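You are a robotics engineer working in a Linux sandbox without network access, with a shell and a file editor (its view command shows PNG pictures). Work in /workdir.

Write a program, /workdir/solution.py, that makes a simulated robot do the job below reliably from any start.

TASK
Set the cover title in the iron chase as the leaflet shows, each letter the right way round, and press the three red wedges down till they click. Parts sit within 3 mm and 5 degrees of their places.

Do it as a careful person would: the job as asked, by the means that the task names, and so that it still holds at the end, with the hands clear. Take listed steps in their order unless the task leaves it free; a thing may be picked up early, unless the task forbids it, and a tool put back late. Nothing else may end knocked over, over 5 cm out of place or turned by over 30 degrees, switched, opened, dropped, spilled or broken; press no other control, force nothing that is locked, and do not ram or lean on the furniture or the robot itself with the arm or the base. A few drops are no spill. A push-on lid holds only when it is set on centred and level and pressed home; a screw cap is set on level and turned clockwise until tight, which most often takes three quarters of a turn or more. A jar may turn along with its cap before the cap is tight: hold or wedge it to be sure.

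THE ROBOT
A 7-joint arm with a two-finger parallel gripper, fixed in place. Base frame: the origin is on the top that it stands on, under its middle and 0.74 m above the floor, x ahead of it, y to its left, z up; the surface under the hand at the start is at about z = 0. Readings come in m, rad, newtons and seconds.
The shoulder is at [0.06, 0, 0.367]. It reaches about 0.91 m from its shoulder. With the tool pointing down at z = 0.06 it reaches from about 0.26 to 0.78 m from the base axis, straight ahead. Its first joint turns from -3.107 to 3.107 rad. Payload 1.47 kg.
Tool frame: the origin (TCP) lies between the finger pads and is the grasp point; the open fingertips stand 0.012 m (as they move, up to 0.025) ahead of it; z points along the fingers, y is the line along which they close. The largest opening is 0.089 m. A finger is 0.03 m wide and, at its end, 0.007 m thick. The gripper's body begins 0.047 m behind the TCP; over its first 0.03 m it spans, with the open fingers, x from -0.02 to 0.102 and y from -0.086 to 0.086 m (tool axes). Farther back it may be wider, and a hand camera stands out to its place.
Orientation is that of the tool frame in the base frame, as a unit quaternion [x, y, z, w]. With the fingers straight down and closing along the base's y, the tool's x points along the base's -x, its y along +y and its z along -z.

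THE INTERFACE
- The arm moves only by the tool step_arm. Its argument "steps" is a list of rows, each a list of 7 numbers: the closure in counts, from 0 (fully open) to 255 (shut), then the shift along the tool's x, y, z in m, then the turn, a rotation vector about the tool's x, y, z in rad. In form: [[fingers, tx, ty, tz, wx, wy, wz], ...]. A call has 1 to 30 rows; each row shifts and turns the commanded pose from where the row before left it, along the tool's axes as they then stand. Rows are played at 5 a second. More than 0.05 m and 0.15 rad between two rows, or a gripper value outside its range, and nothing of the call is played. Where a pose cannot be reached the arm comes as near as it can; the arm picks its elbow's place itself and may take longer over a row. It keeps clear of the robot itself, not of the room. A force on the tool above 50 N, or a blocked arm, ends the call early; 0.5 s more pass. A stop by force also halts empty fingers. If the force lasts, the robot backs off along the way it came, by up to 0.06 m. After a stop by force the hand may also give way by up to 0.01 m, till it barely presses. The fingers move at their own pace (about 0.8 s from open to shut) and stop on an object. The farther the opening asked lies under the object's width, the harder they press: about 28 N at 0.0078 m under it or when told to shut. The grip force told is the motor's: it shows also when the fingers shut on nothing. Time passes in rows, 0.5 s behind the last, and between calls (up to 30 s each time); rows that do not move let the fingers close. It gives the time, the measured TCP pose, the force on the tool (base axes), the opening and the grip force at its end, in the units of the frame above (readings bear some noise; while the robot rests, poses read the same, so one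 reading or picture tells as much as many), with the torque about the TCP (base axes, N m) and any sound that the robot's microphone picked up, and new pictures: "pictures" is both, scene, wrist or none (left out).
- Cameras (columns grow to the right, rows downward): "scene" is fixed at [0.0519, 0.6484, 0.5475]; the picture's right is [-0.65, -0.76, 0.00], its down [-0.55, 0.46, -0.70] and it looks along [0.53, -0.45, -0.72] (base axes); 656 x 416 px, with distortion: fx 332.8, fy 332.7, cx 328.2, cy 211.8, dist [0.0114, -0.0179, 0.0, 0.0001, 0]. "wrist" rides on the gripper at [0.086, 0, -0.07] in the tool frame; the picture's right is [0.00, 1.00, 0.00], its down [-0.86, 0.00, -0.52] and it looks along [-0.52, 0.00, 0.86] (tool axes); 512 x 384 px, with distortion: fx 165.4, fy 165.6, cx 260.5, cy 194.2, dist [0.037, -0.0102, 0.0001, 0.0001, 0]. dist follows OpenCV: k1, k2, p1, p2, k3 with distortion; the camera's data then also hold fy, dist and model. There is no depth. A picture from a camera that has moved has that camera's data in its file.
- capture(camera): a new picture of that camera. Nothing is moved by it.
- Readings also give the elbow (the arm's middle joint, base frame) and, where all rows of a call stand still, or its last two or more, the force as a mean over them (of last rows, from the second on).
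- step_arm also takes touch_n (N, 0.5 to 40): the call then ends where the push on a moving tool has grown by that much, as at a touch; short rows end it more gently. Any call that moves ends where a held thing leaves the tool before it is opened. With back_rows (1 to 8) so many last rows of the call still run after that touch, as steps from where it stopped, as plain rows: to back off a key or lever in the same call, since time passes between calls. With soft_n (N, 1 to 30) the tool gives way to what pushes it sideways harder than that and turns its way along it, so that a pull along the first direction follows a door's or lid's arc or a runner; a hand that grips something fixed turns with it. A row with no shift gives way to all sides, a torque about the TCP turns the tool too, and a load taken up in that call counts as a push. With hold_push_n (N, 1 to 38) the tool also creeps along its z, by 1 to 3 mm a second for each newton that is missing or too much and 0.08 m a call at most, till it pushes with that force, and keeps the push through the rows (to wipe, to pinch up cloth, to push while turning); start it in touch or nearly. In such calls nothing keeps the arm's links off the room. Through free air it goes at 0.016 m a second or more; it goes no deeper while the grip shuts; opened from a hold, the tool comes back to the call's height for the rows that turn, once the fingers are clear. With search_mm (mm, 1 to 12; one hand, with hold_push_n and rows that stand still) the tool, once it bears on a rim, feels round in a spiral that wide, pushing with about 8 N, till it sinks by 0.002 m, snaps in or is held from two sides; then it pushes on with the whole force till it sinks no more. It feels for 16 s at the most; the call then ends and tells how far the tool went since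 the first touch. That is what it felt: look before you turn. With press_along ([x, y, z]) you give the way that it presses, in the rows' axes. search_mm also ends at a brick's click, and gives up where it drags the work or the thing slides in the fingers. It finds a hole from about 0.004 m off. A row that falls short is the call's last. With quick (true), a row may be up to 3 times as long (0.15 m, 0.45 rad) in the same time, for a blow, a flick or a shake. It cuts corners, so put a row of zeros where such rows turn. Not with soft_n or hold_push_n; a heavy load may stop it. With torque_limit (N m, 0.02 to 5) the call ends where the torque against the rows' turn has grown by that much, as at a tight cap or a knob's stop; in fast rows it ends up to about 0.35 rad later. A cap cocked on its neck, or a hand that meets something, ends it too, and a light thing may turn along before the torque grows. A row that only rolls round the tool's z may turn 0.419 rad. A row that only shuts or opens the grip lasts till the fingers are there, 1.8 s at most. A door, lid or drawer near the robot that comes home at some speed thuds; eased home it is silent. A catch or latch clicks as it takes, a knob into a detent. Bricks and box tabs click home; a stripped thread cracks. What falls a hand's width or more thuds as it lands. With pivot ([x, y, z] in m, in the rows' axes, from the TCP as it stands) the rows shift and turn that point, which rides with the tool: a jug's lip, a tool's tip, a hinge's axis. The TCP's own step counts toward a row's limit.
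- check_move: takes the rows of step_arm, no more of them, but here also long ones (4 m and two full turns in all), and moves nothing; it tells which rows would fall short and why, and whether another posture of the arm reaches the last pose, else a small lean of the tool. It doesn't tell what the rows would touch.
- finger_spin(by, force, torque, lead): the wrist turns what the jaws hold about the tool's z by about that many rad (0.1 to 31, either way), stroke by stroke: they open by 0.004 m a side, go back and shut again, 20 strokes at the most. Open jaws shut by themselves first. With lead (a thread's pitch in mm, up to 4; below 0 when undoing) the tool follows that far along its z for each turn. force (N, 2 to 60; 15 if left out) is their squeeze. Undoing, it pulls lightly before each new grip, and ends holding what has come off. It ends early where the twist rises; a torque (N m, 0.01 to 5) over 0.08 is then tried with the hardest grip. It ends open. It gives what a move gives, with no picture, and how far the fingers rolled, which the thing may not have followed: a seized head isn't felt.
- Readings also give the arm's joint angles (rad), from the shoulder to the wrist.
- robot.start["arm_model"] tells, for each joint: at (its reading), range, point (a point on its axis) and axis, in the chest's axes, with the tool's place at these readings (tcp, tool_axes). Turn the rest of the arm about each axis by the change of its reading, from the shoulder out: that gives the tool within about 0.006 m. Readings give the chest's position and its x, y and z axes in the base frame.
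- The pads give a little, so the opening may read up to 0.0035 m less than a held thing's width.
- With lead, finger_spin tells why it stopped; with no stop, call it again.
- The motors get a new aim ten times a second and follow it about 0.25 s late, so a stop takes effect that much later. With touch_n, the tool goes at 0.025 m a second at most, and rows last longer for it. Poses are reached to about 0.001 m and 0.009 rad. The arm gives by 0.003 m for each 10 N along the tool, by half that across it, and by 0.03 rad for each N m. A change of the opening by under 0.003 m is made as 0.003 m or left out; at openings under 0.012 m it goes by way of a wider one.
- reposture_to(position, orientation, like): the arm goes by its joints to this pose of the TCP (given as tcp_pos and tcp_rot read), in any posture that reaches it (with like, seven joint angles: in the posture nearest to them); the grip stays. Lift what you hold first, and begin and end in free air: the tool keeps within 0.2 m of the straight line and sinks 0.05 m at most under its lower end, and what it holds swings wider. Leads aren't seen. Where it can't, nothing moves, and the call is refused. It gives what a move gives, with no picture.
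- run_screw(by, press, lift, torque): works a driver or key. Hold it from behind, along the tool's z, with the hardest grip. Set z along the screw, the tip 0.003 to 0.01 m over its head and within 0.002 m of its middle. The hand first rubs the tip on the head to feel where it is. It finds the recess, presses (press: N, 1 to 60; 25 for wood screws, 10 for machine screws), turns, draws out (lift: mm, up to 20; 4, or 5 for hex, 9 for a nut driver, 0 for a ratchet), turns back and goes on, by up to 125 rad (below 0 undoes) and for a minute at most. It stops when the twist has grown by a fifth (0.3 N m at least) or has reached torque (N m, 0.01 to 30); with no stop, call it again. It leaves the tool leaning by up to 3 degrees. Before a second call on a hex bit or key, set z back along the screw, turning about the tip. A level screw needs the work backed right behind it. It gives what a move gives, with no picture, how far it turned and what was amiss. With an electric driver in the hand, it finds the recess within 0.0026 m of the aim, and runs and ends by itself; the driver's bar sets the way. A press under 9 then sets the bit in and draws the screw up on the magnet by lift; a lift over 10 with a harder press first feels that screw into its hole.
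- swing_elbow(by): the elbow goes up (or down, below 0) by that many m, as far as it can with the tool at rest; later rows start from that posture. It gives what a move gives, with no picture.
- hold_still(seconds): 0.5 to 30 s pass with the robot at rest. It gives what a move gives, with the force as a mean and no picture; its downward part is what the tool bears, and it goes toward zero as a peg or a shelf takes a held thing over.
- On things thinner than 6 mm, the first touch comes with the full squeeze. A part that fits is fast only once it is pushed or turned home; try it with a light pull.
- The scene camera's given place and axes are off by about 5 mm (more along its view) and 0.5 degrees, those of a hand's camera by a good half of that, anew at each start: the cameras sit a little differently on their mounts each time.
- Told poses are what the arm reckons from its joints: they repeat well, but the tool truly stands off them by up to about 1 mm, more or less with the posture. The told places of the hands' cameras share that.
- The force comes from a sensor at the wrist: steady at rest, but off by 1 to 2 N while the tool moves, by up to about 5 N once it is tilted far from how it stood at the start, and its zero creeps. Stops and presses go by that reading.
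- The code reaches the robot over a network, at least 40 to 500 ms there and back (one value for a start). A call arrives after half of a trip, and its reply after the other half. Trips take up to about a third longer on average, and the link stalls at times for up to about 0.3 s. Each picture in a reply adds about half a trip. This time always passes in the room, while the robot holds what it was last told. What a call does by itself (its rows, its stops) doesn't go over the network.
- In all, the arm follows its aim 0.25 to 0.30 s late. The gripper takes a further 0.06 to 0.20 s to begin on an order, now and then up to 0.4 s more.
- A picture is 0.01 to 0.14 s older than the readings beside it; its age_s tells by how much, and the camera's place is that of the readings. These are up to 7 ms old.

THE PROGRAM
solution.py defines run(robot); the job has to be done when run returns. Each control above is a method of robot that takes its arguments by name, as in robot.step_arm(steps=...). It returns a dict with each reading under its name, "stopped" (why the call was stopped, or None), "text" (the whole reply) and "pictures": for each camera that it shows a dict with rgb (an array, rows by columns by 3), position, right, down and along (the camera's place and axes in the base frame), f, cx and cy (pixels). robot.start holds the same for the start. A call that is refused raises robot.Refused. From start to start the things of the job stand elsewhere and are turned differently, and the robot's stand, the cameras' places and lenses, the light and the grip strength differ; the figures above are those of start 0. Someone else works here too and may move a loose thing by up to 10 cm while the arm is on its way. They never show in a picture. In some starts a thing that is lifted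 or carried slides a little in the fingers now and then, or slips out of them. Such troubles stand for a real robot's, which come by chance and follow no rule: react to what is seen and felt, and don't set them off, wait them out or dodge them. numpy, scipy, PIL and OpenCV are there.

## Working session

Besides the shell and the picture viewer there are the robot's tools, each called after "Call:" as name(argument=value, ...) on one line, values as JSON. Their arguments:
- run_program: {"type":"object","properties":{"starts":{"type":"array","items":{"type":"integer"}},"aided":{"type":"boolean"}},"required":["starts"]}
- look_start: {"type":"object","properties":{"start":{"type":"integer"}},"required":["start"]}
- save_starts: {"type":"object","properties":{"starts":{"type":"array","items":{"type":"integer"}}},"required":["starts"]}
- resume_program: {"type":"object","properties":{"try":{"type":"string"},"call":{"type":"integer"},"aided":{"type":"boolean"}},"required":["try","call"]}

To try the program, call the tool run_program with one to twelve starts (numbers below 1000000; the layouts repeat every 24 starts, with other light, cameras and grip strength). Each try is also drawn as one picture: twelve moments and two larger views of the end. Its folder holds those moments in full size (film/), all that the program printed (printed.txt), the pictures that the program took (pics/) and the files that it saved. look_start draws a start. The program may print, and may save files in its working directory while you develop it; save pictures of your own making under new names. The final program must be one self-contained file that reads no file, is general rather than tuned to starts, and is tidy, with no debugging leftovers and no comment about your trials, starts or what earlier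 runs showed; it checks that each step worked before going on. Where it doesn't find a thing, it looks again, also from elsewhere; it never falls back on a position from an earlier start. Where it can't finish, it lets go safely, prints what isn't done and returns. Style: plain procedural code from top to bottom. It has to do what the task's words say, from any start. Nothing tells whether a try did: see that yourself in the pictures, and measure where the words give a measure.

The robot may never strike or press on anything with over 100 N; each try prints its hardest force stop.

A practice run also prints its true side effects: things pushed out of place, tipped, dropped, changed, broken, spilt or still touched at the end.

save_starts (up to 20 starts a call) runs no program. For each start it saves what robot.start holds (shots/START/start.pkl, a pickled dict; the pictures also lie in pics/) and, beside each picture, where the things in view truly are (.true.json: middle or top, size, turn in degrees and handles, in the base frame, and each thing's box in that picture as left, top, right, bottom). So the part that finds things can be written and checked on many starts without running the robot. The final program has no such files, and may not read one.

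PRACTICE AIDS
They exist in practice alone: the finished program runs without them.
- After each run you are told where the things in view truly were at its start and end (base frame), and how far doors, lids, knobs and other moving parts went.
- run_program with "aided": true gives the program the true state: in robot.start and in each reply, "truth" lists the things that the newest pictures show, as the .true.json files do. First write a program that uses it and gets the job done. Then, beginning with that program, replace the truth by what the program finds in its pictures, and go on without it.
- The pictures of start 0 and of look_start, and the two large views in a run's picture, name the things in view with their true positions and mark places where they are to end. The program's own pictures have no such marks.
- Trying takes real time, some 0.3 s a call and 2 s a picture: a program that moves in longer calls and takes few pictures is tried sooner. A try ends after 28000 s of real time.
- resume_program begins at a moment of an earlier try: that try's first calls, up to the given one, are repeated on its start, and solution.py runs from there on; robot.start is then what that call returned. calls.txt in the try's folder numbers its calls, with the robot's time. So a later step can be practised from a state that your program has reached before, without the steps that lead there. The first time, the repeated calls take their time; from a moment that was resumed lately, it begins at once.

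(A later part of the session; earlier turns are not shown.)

```bash
cd /workdir && cat src/00_head* src/10_geometry* src/20_arm*
```

```text
"""Set the cover title in the iron chase as the leaflet shows and lock it with the wedges."""
from functools import lru_cache
from itertools import product
from types import SimpleNamespace as Record

import cv2
import numpy as np
from scipy.linalg import block_diag
from scipy.sparse import csr_matrix
from scipy.spatial import ConvexHull
from scipy.spatial.transform import Rotation

MM = 0.001
UP = np.array([0.0, 0.0, 1.0])
FINGERS_DOWN = np.diag([1.0, -1.0, -1.0])

# The robot: first joint's axis, stand, gripper and hand camera.
SHOULDER = np.array([0.06, 0.0])
STAND = (((0.0, 0.048, 0.083), (0.278, 0.346, 0.036)),
         ((0.0, 0.0, 0.033), (0.22, 0.22, 0.066)),
         ((0.06, 0.0, 0.25), (0.125, 0.125, 0.30)))
WIDE = 0.089
FINGER_WIDTH, FINGER_THICKNESS = 0.030, 0.007
TIP_BY_OPENING = ((0, 0.008, 0.019, 0.037, 0.054, 0.072, 0.089),
                  (0.0241, 0.0247, 0.0249, 0.0243, 0.0218, 0.0181, 0.0118))
CAMERA = np.array([0.086, 0.0, -0.07])
HAND_ROW = 305
WRIST_TURN = 2.6
CARRY_HEIGHT = 0.082

# The bench.
MAT = np.array([0.90, 0.329, 0.006])
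LEAFLET = np.array([0.42, 0.30])
LEAFLET_SLOPE, LEAFLET_FOOT = np.radians(60), 0.18
WALLS = (((0.0, 0.56, 0.5), (2.0, 0.4, 1.2)), ((0.85, 0.0, 0.5), (0.4, 2.0, 1.2)))
CELL = 0.002

# The chase: its outside, the bed between its walls, and the ribs that guide the wedges.
CHASE = np.array([0.194, 0.147, 0.015])
BED = np.array([0.1637, 0.1171, 0.012])
LEFTWARDS, UPWARDS = np.array([-1.0, 0.0, 0.0]), np.array([0.0, 1.0, 0.0])
CHASE_LEVEL, CHASE_MATCH = 0.0135, 0.45
RIB = np.array([0.0044, 0.0095])
RIBS = ((-0.071, -0.0538), (-0.0338, -0.0538), (0.0006, -0.0538), (0.0375, -0.0538), (0.0772, -0.0182), (0.0772, 0.0364))

# The parts, in mm. A letter block has its width and the outline of its mirrored face.
BARS = {"long bar": (128.6, 15, 18), "thin strip": (128.6, 8, 18), "side bar": (98, 16, 18)}
WEDGES = {"short wedge": (31.2, 18, 19.6), "long wedge": (49.2, 18, 19.6)}
WEDGE_SHOULDER, WEDGE_TAPER = 0.008, np.array([0.0027, 0.0031])
BLOCK_LENGTH, BLOCK_HEIGHT, RELIEF = 30, 23, 0.003
LETTERS = {
    "A": (23, "10,-12.5 2.4,12.5 -2.4,12.5 -10,-12.5 -5.6,-12.5 -3.6,-6.4 3.6,-6.4 5.6,-12.5|-2.4,-2.3 0,6 2.4,-2.3"),
    "B": (21, "9,-12.5 9,12.5 -2,12.5 -6,11 -8,6.5 -7,3 -4.5,0.6 -8,-2 -9,-6 -7,-10.7 -2,-12.5"
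              "|5,2.2 -2,2.2 -4,5.3 -2,8.4 5,8.4|5,-8.4 -2.6,-8.4 -4.8,-5 -2.6,-1.9 5,-1.9"),
    "C": (22, "-9.4,-6 -6.5,-10.6 -3.3,-12.3 0,-12.8 4.3,-11.7 7.8,-8.3 9.7,-3.3 9.7,3.3 7.8,8.3 4.3,11.7 0,12.8 "
              "-3.3,12.3 -6.5,10.6 -9.2,6.5 -5.3,4.8 -2.8,7.7 0,8.7 3,7.5 5,4 5.6,0 5,-4 3,-7.5 0,-8.7 -2.8,-7.7 -5.5,-4.4"),
    "D": (21, "9.2,-12.5 9.2,12.5 0.5,12.5 -3.6,11.6 -6.9,8.6 -8.8,3.4 -8.8,-3.4 -6.9,-8.6 -3.6,-11.6 0.5,-12.5"
              "|5,-8.4 1,-8.4 -2.2,-7 -4.1,-3.8 -4.6,0 -4.1,3.8 -2.2,7 1,8.4 5,8.4"),
    "E": (20, "8.5,-12.5 8.5,12.5 -7.8,12.5 -7.8,8.4 4.3,8.4 4.3,2.2 -6.8,2.2 -6.8,-1.9 4.3,-1.9 4.3,-8.4 "
              "-8.3,-8.4 -8.3,-12.5"),
    "G": (22, "-9.6,0.8 -9.6,-8 -4.8,-11.8 0,-12.8 4.3,-11.7 7.8,-8.3 9.7,-3.3 9.7,3.3 7.8,8.3 4.3,11.7 0,12.8 "
              "-3.3,12.3 -6.5,10.6 -8.8,6.8 -5,5 -2.8,7.7 0,8.7 3,7.5 5,4 5.6,0 5,-4 3,-7.5 0,-8.7 -3,-8.1 "
              "-5.6,-6 -5.6,-3.1 -0.8,-3.1 -0.8,0.8"),
    "I": (12, "2.1,-12.5 2.1,12.5 -2.1,12.5 -2.1,-12.5"),
    "N": (20, "-9,-12.5 -4.2,-12.5 4.9,5.5 4.9,-12.5 9,-12.5 9,12.5 4.2,12.5 -4.9,-5.5 -4.9,12.5 -9,12.5"),
    "P": (20, "8.6,-12.5 8.6,12.5 -2,12.5 -5.5,11.5 -7.8,9.2 -8.7,5 -7.8,0.6 -5.5,-2 -2,-3.2 4.4,-3.2 4.4,-12.5"
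              "|4.4,0.9 -1.8,0.9 -3.8,2.2 -4.5,4.7 -3.8,7.2 -1.8,8.4 4.4,8.4"),
    "R": (22, "9.4,-12.5 9.4,12.5 -2,12.5 -5.5,11.5 -7.8,9.2 -8.6,5.5 -7.8,2 -4.2,-1.7 -9.3,-12.5 -4.6,-12.5 "
              "0.4,-3.2 5.2,-3.2 5.2,-12.5|5.2,0.9 -1.5,0.9 -3.5,2.2 -4.2,4.8 -3.5,7.2 -1.5,8.4 5.2,8.4"),
    "Y": (22, "2.1,-12.5 2.1,-2 9.3,12.5 4.6,12.5 0,2.6 -4.6,12.5 -9.3,12.5 -2.1,-2 -2.1,-12.5"),
    "*": (14, "0,8.7 -1.8,7.2 -2.3,4.9 -5.2,5.5 -6.7,4.2 -6.3,2.2 -4.5,0 -6.3,-2.2 -6.7,-4.2 -5.2,-5.5 -2.3,-4.9 "
              "-1.8,-7.2 0,-8.7 1.8,-7.2 2.3,-4.9 5.2,-5.5 6.7,-4.2 6.3,-2.2 4.5,0 6.3,2.2 6.7,4.2 5.2,5.5 2.3,4.9 1.8,7.2"),
}
SAME_WHEN_TURNED = "IN*"
LEGIBLE = 0.65

# The leaflet's two lines as they stand in the chase, and all that lies on the bench.
LINES = ("NEDRAG", "*YRAID*")
SPARE = "BCP"
STOCK = [*"".join(LINES), *SPARE, *BARS, "long bar", *WEDGES, "short wedge"]

# Ranges of redness and of yellowness, as against the mat.
HUES = {"block": ((-0.2, 0.2), (-0.3, 0.5)), "long bar": ((0.05, 0.42), (-0.1, 0.6)),
        "thin strip": ((0.3, 1.2), (0.05, 1.0)), "side bar": ((-1.2, -0.25), (-0.5, 0.3)),
        "short wedge": ((0.45, 3.0), (-0.6, 0.1)), "long wedge": ((0.45, 3.0), (-0.6, 0.1))}


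class Trouble(Exception):
    """A step did not work out."""


# ---------------------------------------------------------------- geometry

def turn(vector):
    return cv2.Rodrigues(np.asarray(vector, float))[0]


def turn_vector(matrix):
    return Rotation.from_matrix(matrix).as_rotvec()


def pose(position=(0, 0, 0), axes=np.eye(3)):
    frame = np.eye(4)
    frame[:3, :3], frame[:3, 3] = axes, position
    return frame


def flat(x, y, z, yaw=0.0):
    return pose((x, y, z), turn((0, 0, yaw)))


def inverse(frame):
    return pose(-frame[:3, :3].T @ frame[:3, 3], frame[:3, :3].T)


def carry(frame, points):
    return np.asarray(points, float) @ frame[:3, :3].T + frame[:3, 3]


def shifted(frame, vector):
    return pose(frame[:3, 3] + vector, frame[:3, :3])


def wrap(angle):
    return (angle + np.pi) % (2 * np.pi) - np.pi


def yaw_of(vector):
    return np.arctan2(vector[1], vector[0])


def distance(a, b):
    return np.linalg.norm(a[:2, 3] - b[:2, 3])


def bearing(point):
    return yaw_of(point[:2] - SHOULDER)


def radius(point):
    return np.linalg.norm(point[:2] - SHOULDER)


def tool_axes(heading, lean=(0, 0, 0)):
    """Fingers down and the camera's side towards the heading, then leant over."""
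    return turn(lean) @ turn((0, 0, heading)) @ FINGERS_DOWN


def swing(source, target):
    """The shortest turn, as a vector, that brings one direction onto another."""
    axis = np.cross(source, target)
    sine = np.linalg.norm(axis)
    return axis * np.arctan2(sine, np.dot(source, target)) / max(sine, 1e-9)


def heading_and_lean(frame):
    lean = swing(-UP, frame[:3, 2])
    return yaw_of(turn(-lean) @ frame[:3, 0]), lean


def lattice(low, high, spacing):
    """Points on the faces of a box."""
    ticks = [np.linspace(a, b, int(np.ceil(abs(b - a) / spacing)) + 1) for a, b in zip(low, high)]
    points = np.stack(np.meshgrid(*ticks), -1).reshape(-1, 3)
    return points[(np.isclose(points, low) | np.isclose(points, high)).any(1)]


def gap_to_box(points, frame, size):
    """Signed distance of each point from a box."""
    over = np.abs(carry(inverse(frame), points)) - np.asarray(size) / 2
    return np.linalg.norm(np.maximum(over, 0), axis=-1) + np.minimum(over.max(-1), 0)


# ---------------------------------------------------------------- what the arm can reach

def tip_length(opening):
    return np.interp(opening, *TIP_BY_OPENING)


def forward(model, angles):
    """The tool's pose, the joints' axes and a point on each of them."""
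    axes, points, frame = [], [], pose(model.chest)
    for axis, point, change in zip(model.axis, model.point, angles - model.at):
        axes.append(frame[:3, :3] @ axis)
        points.append(carry(frame, point))
        spin = turn(axis * change)
        frame = frame @ pose(point - spin @ point, spin)
    return frame @ model.tool, np.array(axes), np.array(points)


def posture(model, goal, bend=3.13):
    """Joint angles that reach the pose with the elbow up and not bent farther than that, or None."""
    position = goal[:3, 3]
    out = np.clip(radius(position - 0.25 * goal[:3, 2]), 0.2, 0.7)
    angles = np.array([bearing(position), 2.2 * out - 0.5, 0, 3.6 - 3.3 * out, 0, 0.7,
                       wrap(bearing(position) - heading_and_lean(goal)[0])])
    ease = np.array([1, 1, 0.15, 1, 1, 1, 1])
    for _ in range(25):
        frame, axes, points = forward(model, angles)
        error = np.r_[position - frame[:3, 3], 0.3 * turn_vector(goal[:3, :3] @ frame[:3, :3].T)]
        if np.linalg.norm(error) < 0.5 * MM:
            roomy = 0.62 < angles[3] < bend and abs(angles[4]) < 1.9 and abs(angles[6]) < WRIST_TURN
            return angles if roomy else None
        jacobian = np.r_[np.cross(axes, frame[:3, 3] - points).T, 0.3 * axes.T] * ease
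        step = ease * (jacobian.T @ np.linalg.solve(jacobian @ jacobian.T + 1e-4 * np.eye(6), error))
        angles = np.clip(angles + step / max(1, np.abs(step).max() / 0.4), *model.limits)
    return None


def finger_boxes(opening):
    """One finger from its tip to its root, as boxes in the tool's frame."""
    tip, inner, side = tip_length(opening), opening / 2, FINGER_WIDTH / 2
    return (((-side, inner, tip - 0.026), (side, inner + FINGER_THICKNESS, tip)),
            ((-0.009, inner, tip - 0.026), (0.009, inner + 0.013, tip - 0.0075)),
            ((-side, inner, tip - 0.05), (side, inner + 0.02, tip - 0.03)),
            ((-side, min(inner, 0.025), tip - 0.10), (side, inner + 0.042, tip - 0.055)))


@lru_cache(None)
def hand_points(opening):
    """Points on the fingertips and on the rest of the hand, in the tool's frame."""
    pieces = [lattice(*box, spacing) for box, spacing in zip(finger_boxes(opening), (0.004, 0.005, 0.01, 0.015))]
    finger, links = np.concatenate(pieces[:2]), np.concatenate(pieces[2:])
    body = np.r_[lattice((-0.022, -0.055, -0.085), (0.022, 0.055, -0.042), 0.015),
                 lattice((-0.038, -0.045, -0.15), (0.06, 0.045, -0.085), 0.025),
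                 lattice((-0.042, -0.042, -0.28), (0.042, 0.042, -0.15), 0.03),
                 lattice((0.06, -0.025, -0.11), (0.103, 0.025, -0.047), 0.012)]
    mirror = [1, -1, 1]
    return np.r_[finger, finger * mirror], np.r_[links, links * mirror, body]


def fixtures(job):
    """The robot's stand, the leaflet and the walls, as boxes."""
    sheet = job.leaflet @ pose(axes=turn((LEAFLET_SLOPE, 0, 0))) @ pose((0, LEAFLET[1] / 2, -0.03))
    return [(pose(middle), np.array(size)) for middle, size in STAND] + [(sheet, np.r_[LEAFLET, 0.06])] \
        + [(job.mat @ pose(middle), np.array(size)) for middle, size in WALLS]


def obstacles(job, left_out=None):
    """The mat, the chase and the parts that lie about, as boxes."""
    boxes = [(job.mat, MAT * (1, 1, 2))]
    if job.chase is not None:
        boxes += chase_walls(job) + [(shifted(job.chase, -BED[2] / 2 * UP), CHASE - BED[2] * UP)]
    return boxes + [box_of(thing) for thing in job.things if thing is not left_out and thing is not job.held]


def room_round(points, margins, boxes):
    """The least distance of the points from the table and the boxes, less their margins."""
    room = min(0.02, (points[:, 2] - margins).min())
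    for frame, size in boxes:
        near = (np.abs(points - frame[:3, 3]) < np.abs(frame[:3, :3]) @ size / 2 + 0.025).all(1)
        if near.any():
            room = min(room, (gap_to_box(points[near], frame, size) - margins[near]).min())
    return room


def clearance(job, tool, opening, boxes=(), load=()):
    """Room round the hand and its load: the hand's body needs more of it than the fingertips."""
    fingers, body = hand_points(round(opening, 3))
    points = carry(tool, np.r_[np.reshape(load, (-1, 3)), fingers, body])
    margins = np.r_[np.zeros(len(points) - len(body)), np.full(len(body), 0.004)]
    return min(room_round(points, margins, boxes), room_round(points, margins + 0.002, fixtures(job)))


def load_of(job):
    """Points on the part in the hand, in the tool's frame."""
    if job.held is None:
        return ()
    return carry(inverse(job.hold), lattice(-size_of(job.held.kind) / 2, size_of(job.held.kind) / 2, 0.005))


# ---------------------------------------------------------------- moving

def tool_pose(reply):
    return pose(reply["tcp_pos"], Rotation.from_quat(reply["tcp_rot"]).as_matrix())


def between(job, start, goal, step):
    """Poses from start to goal; the wrist goes the way round that its joint allows."""
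    (first, lean0), (last, lean1) = heading_and_lean(start), heading_and_lean(goal)
    a, b = start[:3, 3], goal[:3, 3]
    wrist = 0.5 * job.reply["joint angles"][6] if start is job.aim else 0.0
    first = bearing(a) - wrist - wrap(bearing(a) - first - wrist)
    last = bearing(b) - wrap(bearing(b) - last)
    if np.linalg.norm(b - a) < 0.06 and abs(wrap(last - first)) < 0.1:
        last = first + wrap(last - first)
    count = int(max(1, np.ceil(np.linalg.norm(b - a) / step),
                    np.ceil((abs(last - first) + np.linalg.norm(lean1 - lean0)) / 0.14)))
    return [pose(a + (b - a) * t, tool_axes(first + (last - first) * t, lean0 + (lean1 - lean0) * t))
            for t in np.arange(1, count + 1) / count]


def leg(goal, opening=None, step=0.045, rest=1):
    """A straight move, its longest row and the still rows behind it."""
    return Record(goal=goal, opening=opening, step=step, rest=rest)


def rows_for(job, legs):
    rows, poses, frame, opening = [], [], job.aim, job.opening
    for piece in legs:
        opening = opening if piece.opening is None else piece.opening
        for following in between(job, frame, piece.goal, piece.step) + [piece.goal] * piece.rest:
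            change = inverse(frame) @ following
            closure = np.clip(255 * (1 - opening / WIDE), 0, 255)
            rows.append([float(v) for v in (closure, *change[:3, 3], *turn_vector(change[:3, :3]))])
            poses.append((following, opening))
            frame = following
    return rows, poses


def take_reply(job, reply, aim):
    """Note a reply, and keep the commanded pose in step with the measured one."""
    job.reply, job.tool = reply, tool_pose(reply)
    job.clicks += "snap" in str(reply.get("heard")) or "click" in str(reply.get("heard"))
    if job.held is not None:
        job.held.frame = job.tool @ inverse(job.hold)
    error = job.tool[:3, 3] - aim[:3, 3]
    twist = turn_vector(job.tool[:3, :3] @ aim[:3, :3].T)
    if np.linalg.norm(reply["contact_force"]) > 4:
        job.aim = aim
    else:
        share = 1.0 if np.linalg.norm(error) > 1.5 * MM else 0.4
        lag = 1.0 if np.linalg.norm(twist) > 0.015 else 0.4
        job.aim = pose(aim[:3, 3] + share * error, turn(lag * twist) @ aim[:3, :3])


def move(job, legs, picture=False, touch=None):
    """Play the legs. With touch, stop at that force and tell whether it came to that."""
    rows, poses = rows_for(job, legs)
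    guard = {} if touch is None else {"touch_n": touch}
    for begin in range(0, len(rows), 30):
        end = min(begin + 30, len(rows))
        wanted = "wrist" if picture and end == len(rows) else "none"
        reply = job.robot.step_arm(steps=rows[begin:end], pictures=wanted, **guard)
        aim, job.opening = poses[end - 1]
        short = "out of reach" in reply["text"]
        take_reply(job, reply, tool_pose(reply) if reply["stopped"] or short else aim)
        if touch is not None and "force" in (reply["stopped"] or ""):
            return True
        if reply["stopped"] or short:
            raise Trouble(reply["stopped"] or "a pose is out of reach")
    return False


def set_fingers(job, opening):
    closure = float(np.clip(255 * (1 - opening / WIDE), 0, 255))
    reply = job.robot.step_arm(steps=[[closure, 0, 0, 0, 0, 0, 0]] * 2, pictures="none")
    job.opening = opening
    take_reply(job, reply, job.aim)


def route(job, goal, opening):
    """Legs through free air to the goal, round the robot's stand and clear of all else."""
    boxes, load = obstacles(job), load_of(job)
    ends = [job.aim, goal]
    least = min(0.006, *(clearance(job, frame, opening, boxes, load) - MM for frame in ends))
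    for draw, lift in ((0, 0), (0.06, 0), (0, 0.04), (0.06, 0.05), (0, 0.10), (0.12, 0.10), (0.06, 0.16)):
        stops = []
        for frame in ends:
            inward = carry(job.mat, [np.clip(carry(inverse(job.mat), frame[:3, 3])[0], -0.3, 0.3), 0, 0])
            inward[:2] += (inward[:2] - SHOULDER) * max(0, 0.33 / radius(inward) - 1)
            way = (inward - frame[:3, 3]) * [1, 1, 0]
            stops.append(shifted(frame, way * min(1, draw / max(np.linalg.norm(way), MM)) + lift * UP))
        middle = between(job, stops[0] if draw or lift else job.aim, stops[1], 0.036)
        nearest = min(0.30, *(radius(stop[:3, 3]) for stop in stops))
        path = [shifted(frame, np.r_[(frame[:2, 3] - SHOULDER) * max(0, nearest / radius(frame[:3, 3]) - 1), 0])
                for frame in middle]
        if draw or lift:
            path = between(job, job.aim, stops[0], 0.03) + path + between(job, stops[1], goal, 0.03)
        if all(clearance(job, frame, opening, boxes, load) > least for frame in path[:-1]):
            return [leg(frame, step=0.049, rest=0) for frame in path[:-1]] + [leg(goal, rest=1)]
    raise Trouble("there is no free way for the hand")


def travel(job, goal, opening=None, picture=False):
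    """Go to a pose above the things on the bench."""
    legs = route(job, goal, max(job.reply["opening"], opening or 0))
    legs[0].opening = opening
    move(job, legs, picture)


def rise(job):
    """Straight up to where the hand and its load are over all things."""
    points = np.r_[np.reshape(load_of(job), (-1, 3)), hand_points(round(job.reply["opening"], 3))[0]]
    lack = 0.05 - carry(job.aim, points)[:, 2].min()
    if lack > MM:
        move(job, [leg(shifted(job.aim, lack * UP), step=0.008)])


def viewpoint(job, target, height, ahead, heading=None, firm=0.02):
    """A free pose whose camera is that high, with the target that far ahead of the fingers."""
    if heading is None:
        heading = heading_and_lean(job.aim)[0]
    outward = np.r_[(target[:2] - SHOULDER) / radius(target), 0]
    options = product(np.linspace(-np.pi, np.pi, 17)[1:], (0, 0.25, -0.25, -0.5), (0, -0.03, 0.03, -0.06, -0.1),
                      (0, 0.04, 0.08))
    for swerve, lean, slide, extra in sorted(options, key=lambda o: firm * abs(o[0]) + 0.15 * abs(o[1])
                                            + abs(o[2]) + 1.1 * o[3]):
        axes = tool_axes(heading + swerve, lean * np.cross(outward, UP))
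        depth = (height + extra - target[2] + (axes @ ((ahead + slide, 0, 0) - CAMERA))[2]) / -axes[2, 2]
        tool = pose(target - axes @ (ahead + slide, 0, depth), axes)
        lowest = carry(tool, np.concatenate(hand_points(WIDE)))[:, 2].min()
        if ahead + slide < 0.115 and lowest > 0.045 and clearance(job, tool, WIDE, obstacles(job)) > 0.01 \
                and posture(job.model, tool, bend=2.9) is not None:
            return tool
    raise Trouble("no place to look from")


def unfold(job):
    """Leave the posture of the start for one with the elbow up, high over the mat."""
    spot = job.mat[:3, 3] + (0, 0, 0.28)
    spot[:2] += (spot[:2] - SHOULDER) * (np.clip(radius(spot), 0.36, 0.42) / radius(spot) - 1)
    start, wrist = np.array(job.reply["joint angles"]), job.reply["joint angles"][6]
    goal = pose(spot, tool_axes(bearing(spot) - np.clip(wrist, -1.5, 1.5)))
    angles = posture(job.model, goal)
    swept = [forward(job.model, start + (angles - start) * t)[0] for t in np.linspace(0.1, 1, 10)]
    if min(clearance(job, frame, WIDE) for frame in swept) > 0.015:
        try:
            quaternion = Rotation.from_matrix(goal[:3, :3]).as_quat()
            reply = job.robot.reposture_to(position=spot.tolist(), orientation=quaternion.tolist(), like=angles.tolist())
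            take_reply(job, reply, goal)
            return
        except job.robot.Refused:
            pass
    travel(job, goal, WIDE)
```

```bash
cd /workdir && cat src/25_shapes* src/30_sight*
```

```text
# ---------------------------------------------------------------- shapes

def stretch(start, end, faces, spacing, inked=False):
    """Points along an edge, each with the edge's direction and the normals of the faces beside it."""
    start, end = np.asarray(start, float), np.asarray(end, float)
    length = np.linalg.norm(end - start)
    count = int(max(1, round(length / spacing)))
    return [(start + (end - start) * (i + 0.5) / count, (end - start) / length, faces, inked) for i in range(count)]


def solid_edges(corners, spacing):
    hull = ConvexHull(corners)
    edges = []
    for facet, others in enumerate(hull.neighbors):
        for other in others[others > facet]:
            faces = hull.equations[[facet, other], :3]
            if faces[0] @ faces[1] < 0.9:
                ends = hull.points[np.intersect1d(hull.simplices[facet], hull.simplices[other])]
                edges += stretch(*ends, faces, spacing)
    return edges


def corners_of(size):
    return lattice(-np.asarray(size) / 2, np.asarray(size) / 2, 1)


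def form_from(edges):
    points, along, faces, inked = map(np.array, zip(*edges))
    return Record(points=points, along=along, faces=faces.transpose(1, 0, 2), inked=inked)


def sides_of(polygon):
    return zip(polygon, np.roll(polygon, -1, axis=0))


def size_of(kind):
    if kind in LETTERS:
        return MM * np.array([LETTERS[kind][0], BLOCK_LENGTH, BLOCK_HEIGHT])
    if kind in BARS or kind in WEDGES:
        return MM * np.array({**BARS, **WEDGES}[kind])
    return {"chase": CHASE, "mat": MAT, "leaflet": np.r_[LEAFLET, 0.002]}[kind]


def glyph_of(kind):
    return [MM * np.array([point.split(",") for point in outline.split()], float)
            for outline in LETTERS[kind][1].split("|")]


@lru_cache(None)
def hull_of(kind):
    """A thing's corners; a wedge narrows towards its foot."""
    corners = corners_of(size_of(kind))
    if kind not in WEDGES:
        return corners
    top, foot = corners[corners[:, 2] > 0], corners[corners[:, 2] < 0]
    return np.r_[top, top - WEDGE_SHOULDER * UP, foot - np.sign(foot) * (*WEDGE_TAPER, 0)]


@lru_cache(None)
def form_of(kind, spacing):
    """The edges that a thing of this kind shows."""
    size = size_of(kind)
    corners, edges = hull_of(kind).copy(), []
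    top = corners[:, 2] > 0
    if kind in LETTERS:
        corners[top, 2] -= RELIEF
        for start, end in (side for outline in glyph_of(kind) for side in sides_of(outline)):
            outward = np.cross(np.r_[end - start, 0], UP) / np.linalg.norm(end - start)
            for height, wall in ((size[2] / 2, -outward), (size[2] / 2 - RELIEF, outward)):
                edges += stretch((*start, height), (*end, height), (UP, wall), 0.8 * spacing, inked=True)
    elif kind == "chase":
        for start, end in sides_of(np.array([(-1, -1), (1, -1), (1, 1), (-1, 1)]) * BED[:2] / 2):
            inward = np.r_[-(start + end) / np.linalg.norm(start + end), 0]
            for height, face in ((size[2] / 2, UP), (size[2] / 2 - BED[2], inward)):
                edges += stretch((*start, height), (*end, height), (face, face), spacing)
    elif kind in ("mat", "leaflet"):
        for start, end in sides_of(corners[top][[0, 1, 3, 2]]):
            edges += stretch(start, end, (UP, UP), spacing)
        return form_from(edges)
    return form_from(edges + solid_edges(corners, spacing))


def likenesses(kind):
    """The turns after which a part looks and fits as before."""
    turns = [np.eye(3)]
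    if kind not in LETTERS or kind in SAME_WHEN_TURNED:
        turns.append(np.diag([-1.0, -1.0, 1.0]))
    if kind in BARS:
        turns += [np.diag([1.0, -1.0, -1.0]), np.diag([-1.0, 1.0, -1.0])]
    return turns


def ways_to_lie(kind):
    """The turns that lay an upright part on its other faces, the likeliest first."""
    end = side = np.pi / 2
    if kind in WEDGES:
        end, side = np.arctan2(size_of(kind)[2] - WEDGE_SHOULDER, WEDGE_TAPER)
    turns = [(side, 0, 0), (0, end, 0)]
    if kind not in BARS:
        turns += [(np.pi, 0, 0)]
    if len(likenesses(kind)) == 1:
        turns += [(-side, 0, 0), (0, -end, 0)]
    return [turn(vector) for vector in turns]


@lru_cache(None)
def ups_of(kind):
    """The directions in a part that point up when it rests on one of its faces."""
    ups = [(axes @ same)[2] for axes in [np.eye(3)] + ways_to_lie(kind) for same in likenesses(kind)]
    return np.unique(np.round(ups, 9) + 0.0, axis=0)


def up_of(kind, axes):
    """The one of those directions that points most nearly up."""
    return max(ups_of(kind), key=lambda up: axes[2] @ up)


def height_of(kind, axes):
    """How far the middle of a part lies above its lowest corner."""
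    return -(hull_of(kind) @ axes[2]).min()


# ---------------------------------------------------------------- pictures

def blurred(image, sigma):
    if np.iscomplexobj(image):
        return blurred(image.real, sigma) + 1j * blurred(image.imag, sigma)
    return cv2.GaussianBlur(image, (0, 0), sigma)


def slope(image):
    """The gradient, as a complex number for each pixel."""
    return (cv2.Scharr(image, -1, 1, 0) + 1j * cv2.Scharr(image, -1, 0, 1)) / 32


def view_of(job, reply, camera="wrist"):
    """A picture without distortion, with its edges and with the hand masked out."""
    picture = reply["pictures"][camera]
    lens = np.array([[picture["f"], 0, picture["cx"]], [0, picture["fy"], picture["cy"]], [0, 0, 1.0]])
    height, width = picture["rgb"].shape[:2]
    maps = cv2.initUndistortRectifyMap(lens, np.array(picture["dist"]), None, lens, (width, height), cv2.CV_32FC1)
    rgb = cv2.remap(np.float32(picture["rgb"]), *maps, cv2.INTER_CUBIC, borderMode=cv2.BORDER_REPLICATE)
    rgb = blurred(np.maximum(rgb, 0), 0.6)
    axes = np.array([picture["right"], picture["down"], picture["along"]]).T
    view = Record(lens=lens, rgb=rgb, told=pose(picture["position"], Rotation.from_matrix(axes).as_matrix()),
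                  mount=job.mount if camera == "wrist" else np.eye(4))
    free = np.uint8((maps[0] > 2) & (maps[0] < width - 3) & (maps[1] > 2) & (maps[1] < height - 3))
    if camera == "wrist":
        free[HAND_ROW:] = 0
        for low, high in finger_boxes(reply["opening"]):
            for side in (1, -1):
                corners = pixels(view, carry(tool_pose(reply), lattice(low, high, 1) * [1, side, 1]))
                hull = cv2.convexHull(np.int32(np.c_[corners.real, corners.imag]))
                cv2.fillConvexPoly(free, hull, 0)
    view.free = np.float32(cv2.erode(free, np.ones((7, 7))))
    red, green, blue = cv2.split(rgb)
    light = (red + green + blue) / 3
    floor = 0.7 + 0.02 * blurred(cv2.dilate(light, np.ones((7, 7))), 2)
    edges = sum(slope(tone) ** 2 for tone in (light, 1.4 * (red - green), 1.2 * (green - blue)))
    view.edges = np.complex64(edges / (np.abs(edges) + np.sqrt(np.abs(edges)) * floor + floor ** 2))
    view.wood = (red + green) / 2 - blue + 0.25 * light
    ink = slope(view.wood)
    view.ink = np.complex64(ink / (np.abs(ink) + 1.5 * floor))
    view.soft = Record(edges=blurred(view.edges, 1.1), ink=blurred(view.ink, 1.1))
    view.chroma = -np.diff(np.log(blurred(rgb, 0.8) + 5))
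    return view


def eye_of(view):
    return view.told @ view.mount


def pixels(view, points):
    """Where points show, as column + 1j * row."""
    rays = carry(inverse(eye_of(view)), points) @ view.lens.T
    return np.complex64((rays[..., 0] + 1j * rays[..., 1]) / np.maximum(rays[..., 2], 1e-3))


def sample(image, places):
    """The image's values at those places; zero outside it."""
    if np.iscomplexobj(image):
        return sample(image.view(np.float32).reshape(*image.shape, 2), places).view(np.complex64)[..., 0]
    rows = np.complex64(places).reshape(-1, places.shape[-1], 1).view(np.float32)
    values = cv2.remap(image, rows, None, cv2.INTER_LINEAR)
    return values.reshape(places.shape + image.shape[2:])


def hidden(points, eye, boxes):
    """Which points lie behind one of the boxes."""
    behind = np.zeros(len(points), bool)
    for frame, size in boxes:
        start = carry(inverse(frame), points)
        way = carry(inverse(frame), eye) - start + 1e-9
        half = np.asarray(size) / 2 - 0.5 * MM
        near, far = np.sort([(-half - start) / way, (half - start) / way], axis=0)
        behind |= (far.min(1) > np.maximum(near.max(1), 0)) & (near.max(1) < 1)
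    return behind


def trace(view, form, frames):
    """The form's edge points: where they are, where they show, their normals there and how well they show."""
    axes, middle = frames[..., :3, :3], frames[..., None, :3, 3]
    points = form.points @ axes.swapaxes(-1, -2) + middle
    places = pixels(view, points)
    tangents = pixels(view, points + MM * form.along @ axes.swapaxes(-1, -2)) - places
    normals = np.complex64(1j * tangents / (np.abs(tangents) + 1e-9))
    sight = (eye_of(view)[:3, 3] - points) @ axes
    first, second = ((faces * sight).sum(-1) / np.linalg.norm(sight, axis=-1) for faces in form.faces)
    shown = np.where(form.inked, (first > 0.25) & (second > 0), np.maximum(first, second) > 0.05)
    return points, places, normals, shown * np.minimum(np.abs(tangents), 1.5) * sample(view.free, places)


def response(view, inked, places, normals):
    """How much of an edge with those normals the picture has at the places, from -1 to 1."""
    normals = normals.conj()[:, None]
    return np.where(inked[:, None], sample(view.ink, places) * normals, sample(view.edges, places) * normals ** 2).real


def fit(views, form, frame, prior, boxes=(), spreads=(2.0, 1.2, 0.7, 0.5), mount=None):
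    """Move the frame till the form's edges lie on the pictures' edges.

    prior(frame) gives the change that would suit what is known beforehand, and its weights.
    With a mount, the camera's place on the hand is corrected as well."""
    offsets = np.linspace(-3, 3, 25)
    for spread in spreads:
        slopes, profiles, weights = [], [], []
        for view in views:
            points, places, normals, shown = trace(view, form, frame)
            eye = eye_of(view)
            shown = shown * ~hidden(points, eye[:3, 3], boxes)
            keep = shown > 0.05
            if not keep.any():
                continue
            points, places, normals = points[keep], places[keep], normals[keep]
            drift = ((pixels(view, points + MM * np.eye(3)[:, None]) - places) * normals.conj()).real.T / MM
            width = np.maximum(spread * MM * np.linalg.norm(drift, axis=1), 0.8)
            on_mount = -np.c_[drift @ eye[:3, :3], np.cross(points - eye[:3, 3], drift) @ eye[:3, :3]]
            slopes.append(np.c_[drift, np.cross(points - frame[:3, 3], drift), on_mount] / width[:, None])
            across = places[:, None] + (normals * width)[:, None] * offsets
            profiles.append(np.maximum(response(view, form.inked[keep], across, normals), 0) ** 3)
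            weights.append(np.minimum(shown[keep], 1))
        if not slopes:
            break
        count = 6 if mount is None else 12
        slopes, profiles, weights = np.concatenate(slopes)[:, :count], np.concatenate(profiles), np.concatenate(weights)
        wish, firmness = prior(frame)
        if mount is not None:
            wish = np.r_[wish, -mount[:3, 3], -turn_vector(mount[:3, :3])]
            firmness = block_diag(firmness, np.diag(np.repeat([0.003, 0.006], 3) ** -2.0))
        change = np.zeros(count)
        for _ in range(5):
            chance = profiles * np.exp(-0.5 * (offsets - (slopes @ change)[:, None]) ** 2)
            total = chance.sum(1) + 1e-9
            weighted = slopes.T * weights * total / (total + 0.3)
            change = np.linalg.solve(weighted @ slopes + firmness, weighted @ (chance @ offsets / total) + firmness @ wish)
        frame = pose(frame[:3, 3] + change[:3], turn(change[3:6]) @ frame[:3, :3])
        if mount is not None:
            mount[:] = mount @ pose(change[6:9], turn(change[9:]))
    return frame


def search(views, form, frames, reach, step):
    """Slide each frame over the bench; give the frames where they match best, best first, and their scores."""
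    ticks = np.arange(-round(reach / step), round(reach / step) + 1) * step
    shifts = np.array(list(product(ticks, ticks, [0])))
    scores = np.zeros((len(frames), len(shifts)))
    for view in views:
        points, _, normals, shown = trace(view, form, frames)
        which, index = np.nonzero(shown > 0.05)
        if len(which):
            to_rays = view.lens @ eye_of(view)[:3, :3].T
            rays = np.float32(to_rays @ (points[which, index] - eye_of(view)[:3, 3]).T)[..., None] \
                + np.float32(to_rays @ shifts.T)[:, None]
            places = (rays[0] + 1j * rays[1]) / np.maximum(rays[2], 1e-3)
            match = response(view.soft, form.inked[index], places, normals[which, index]) - 0.2
            scores += csr_matrix((shown[which, index], (which, np.arange(len(which)))),
                                 (len(frames), len(which))) @ match
    order = np.argsort(-scores.max(1))
    return [(scores[i].max(), shifted(frames[i], shifts[scores[i].argmax()])) for i in order]


def support(views, form, frame, boxes=()):
    """How well the pictures bear out the form's edges: the mean match, and how much of them shows."""
    total = seen = 1e-6
    for view in views:
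        points, places, normals, shown = trace(view, form, frame)
        shown = shown * ~hidden(points, eye_of(view)[:3, 3], boxes)
        across = places[:, None] + normals[:, None] * np.float32([-0.5, 0, 0.5])
        total += shown @ response(view, form.inked, across, normals).max(1)
        seen += shown.sum()
    return total / seen, seen


@lru_cache(None)
def face_of(kind):
    """Points on a block's face, and how much bare wood there is at each."""
    size = size_of(kind)
    grid = np.stack(np.meshgrid(*(np.arange(-half + 0.75 * MM, half - 0.5 * MM, 0.5 * MM) for half in size[:2] / 2)), -1)
    wood = np.ones(grid.shape[:2], np.float32)
    cv2.fillPoly(wood, [np.int32((outline - grid[0, 0]) / (0.5 * MM) * 8) for outline in glyph_of(kind)], 0, shift=3)
    points = np.dstack([grid, np.full(wood.shape, size[2] / 2 - RELIEF / 3)])
    return points[::2, ::2].reshape(-1, 3), blurred(wood, 1.2)[::2, ::2].ravel()


def legibility(views, kind, frame):
    """How well the block's face reads as that letter, in the views that show it."""
    points, wood = face_of(kind)
    total, weight = 0.0, 0.02
    for view in views:
        sight = eye_of(view)[:3, 3] - frame[:3, 3]
        facing = sight @ frame[:3, 2] / np.linalg.norm(sight)
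        places = pixels(view, carry(frame, points))
        if facing > 0.35 and sample(view.free, places).mean() > 0.9:
            share = facing ** 4 * (0.12 / np.linalg.norm(sight)) ** 2
            total += share * cv2.matchTemplate(sample(view.wood, places), wood, cv2.TM_CCOEFF_NORMED).item()
            weight += share
    return total / weight
```

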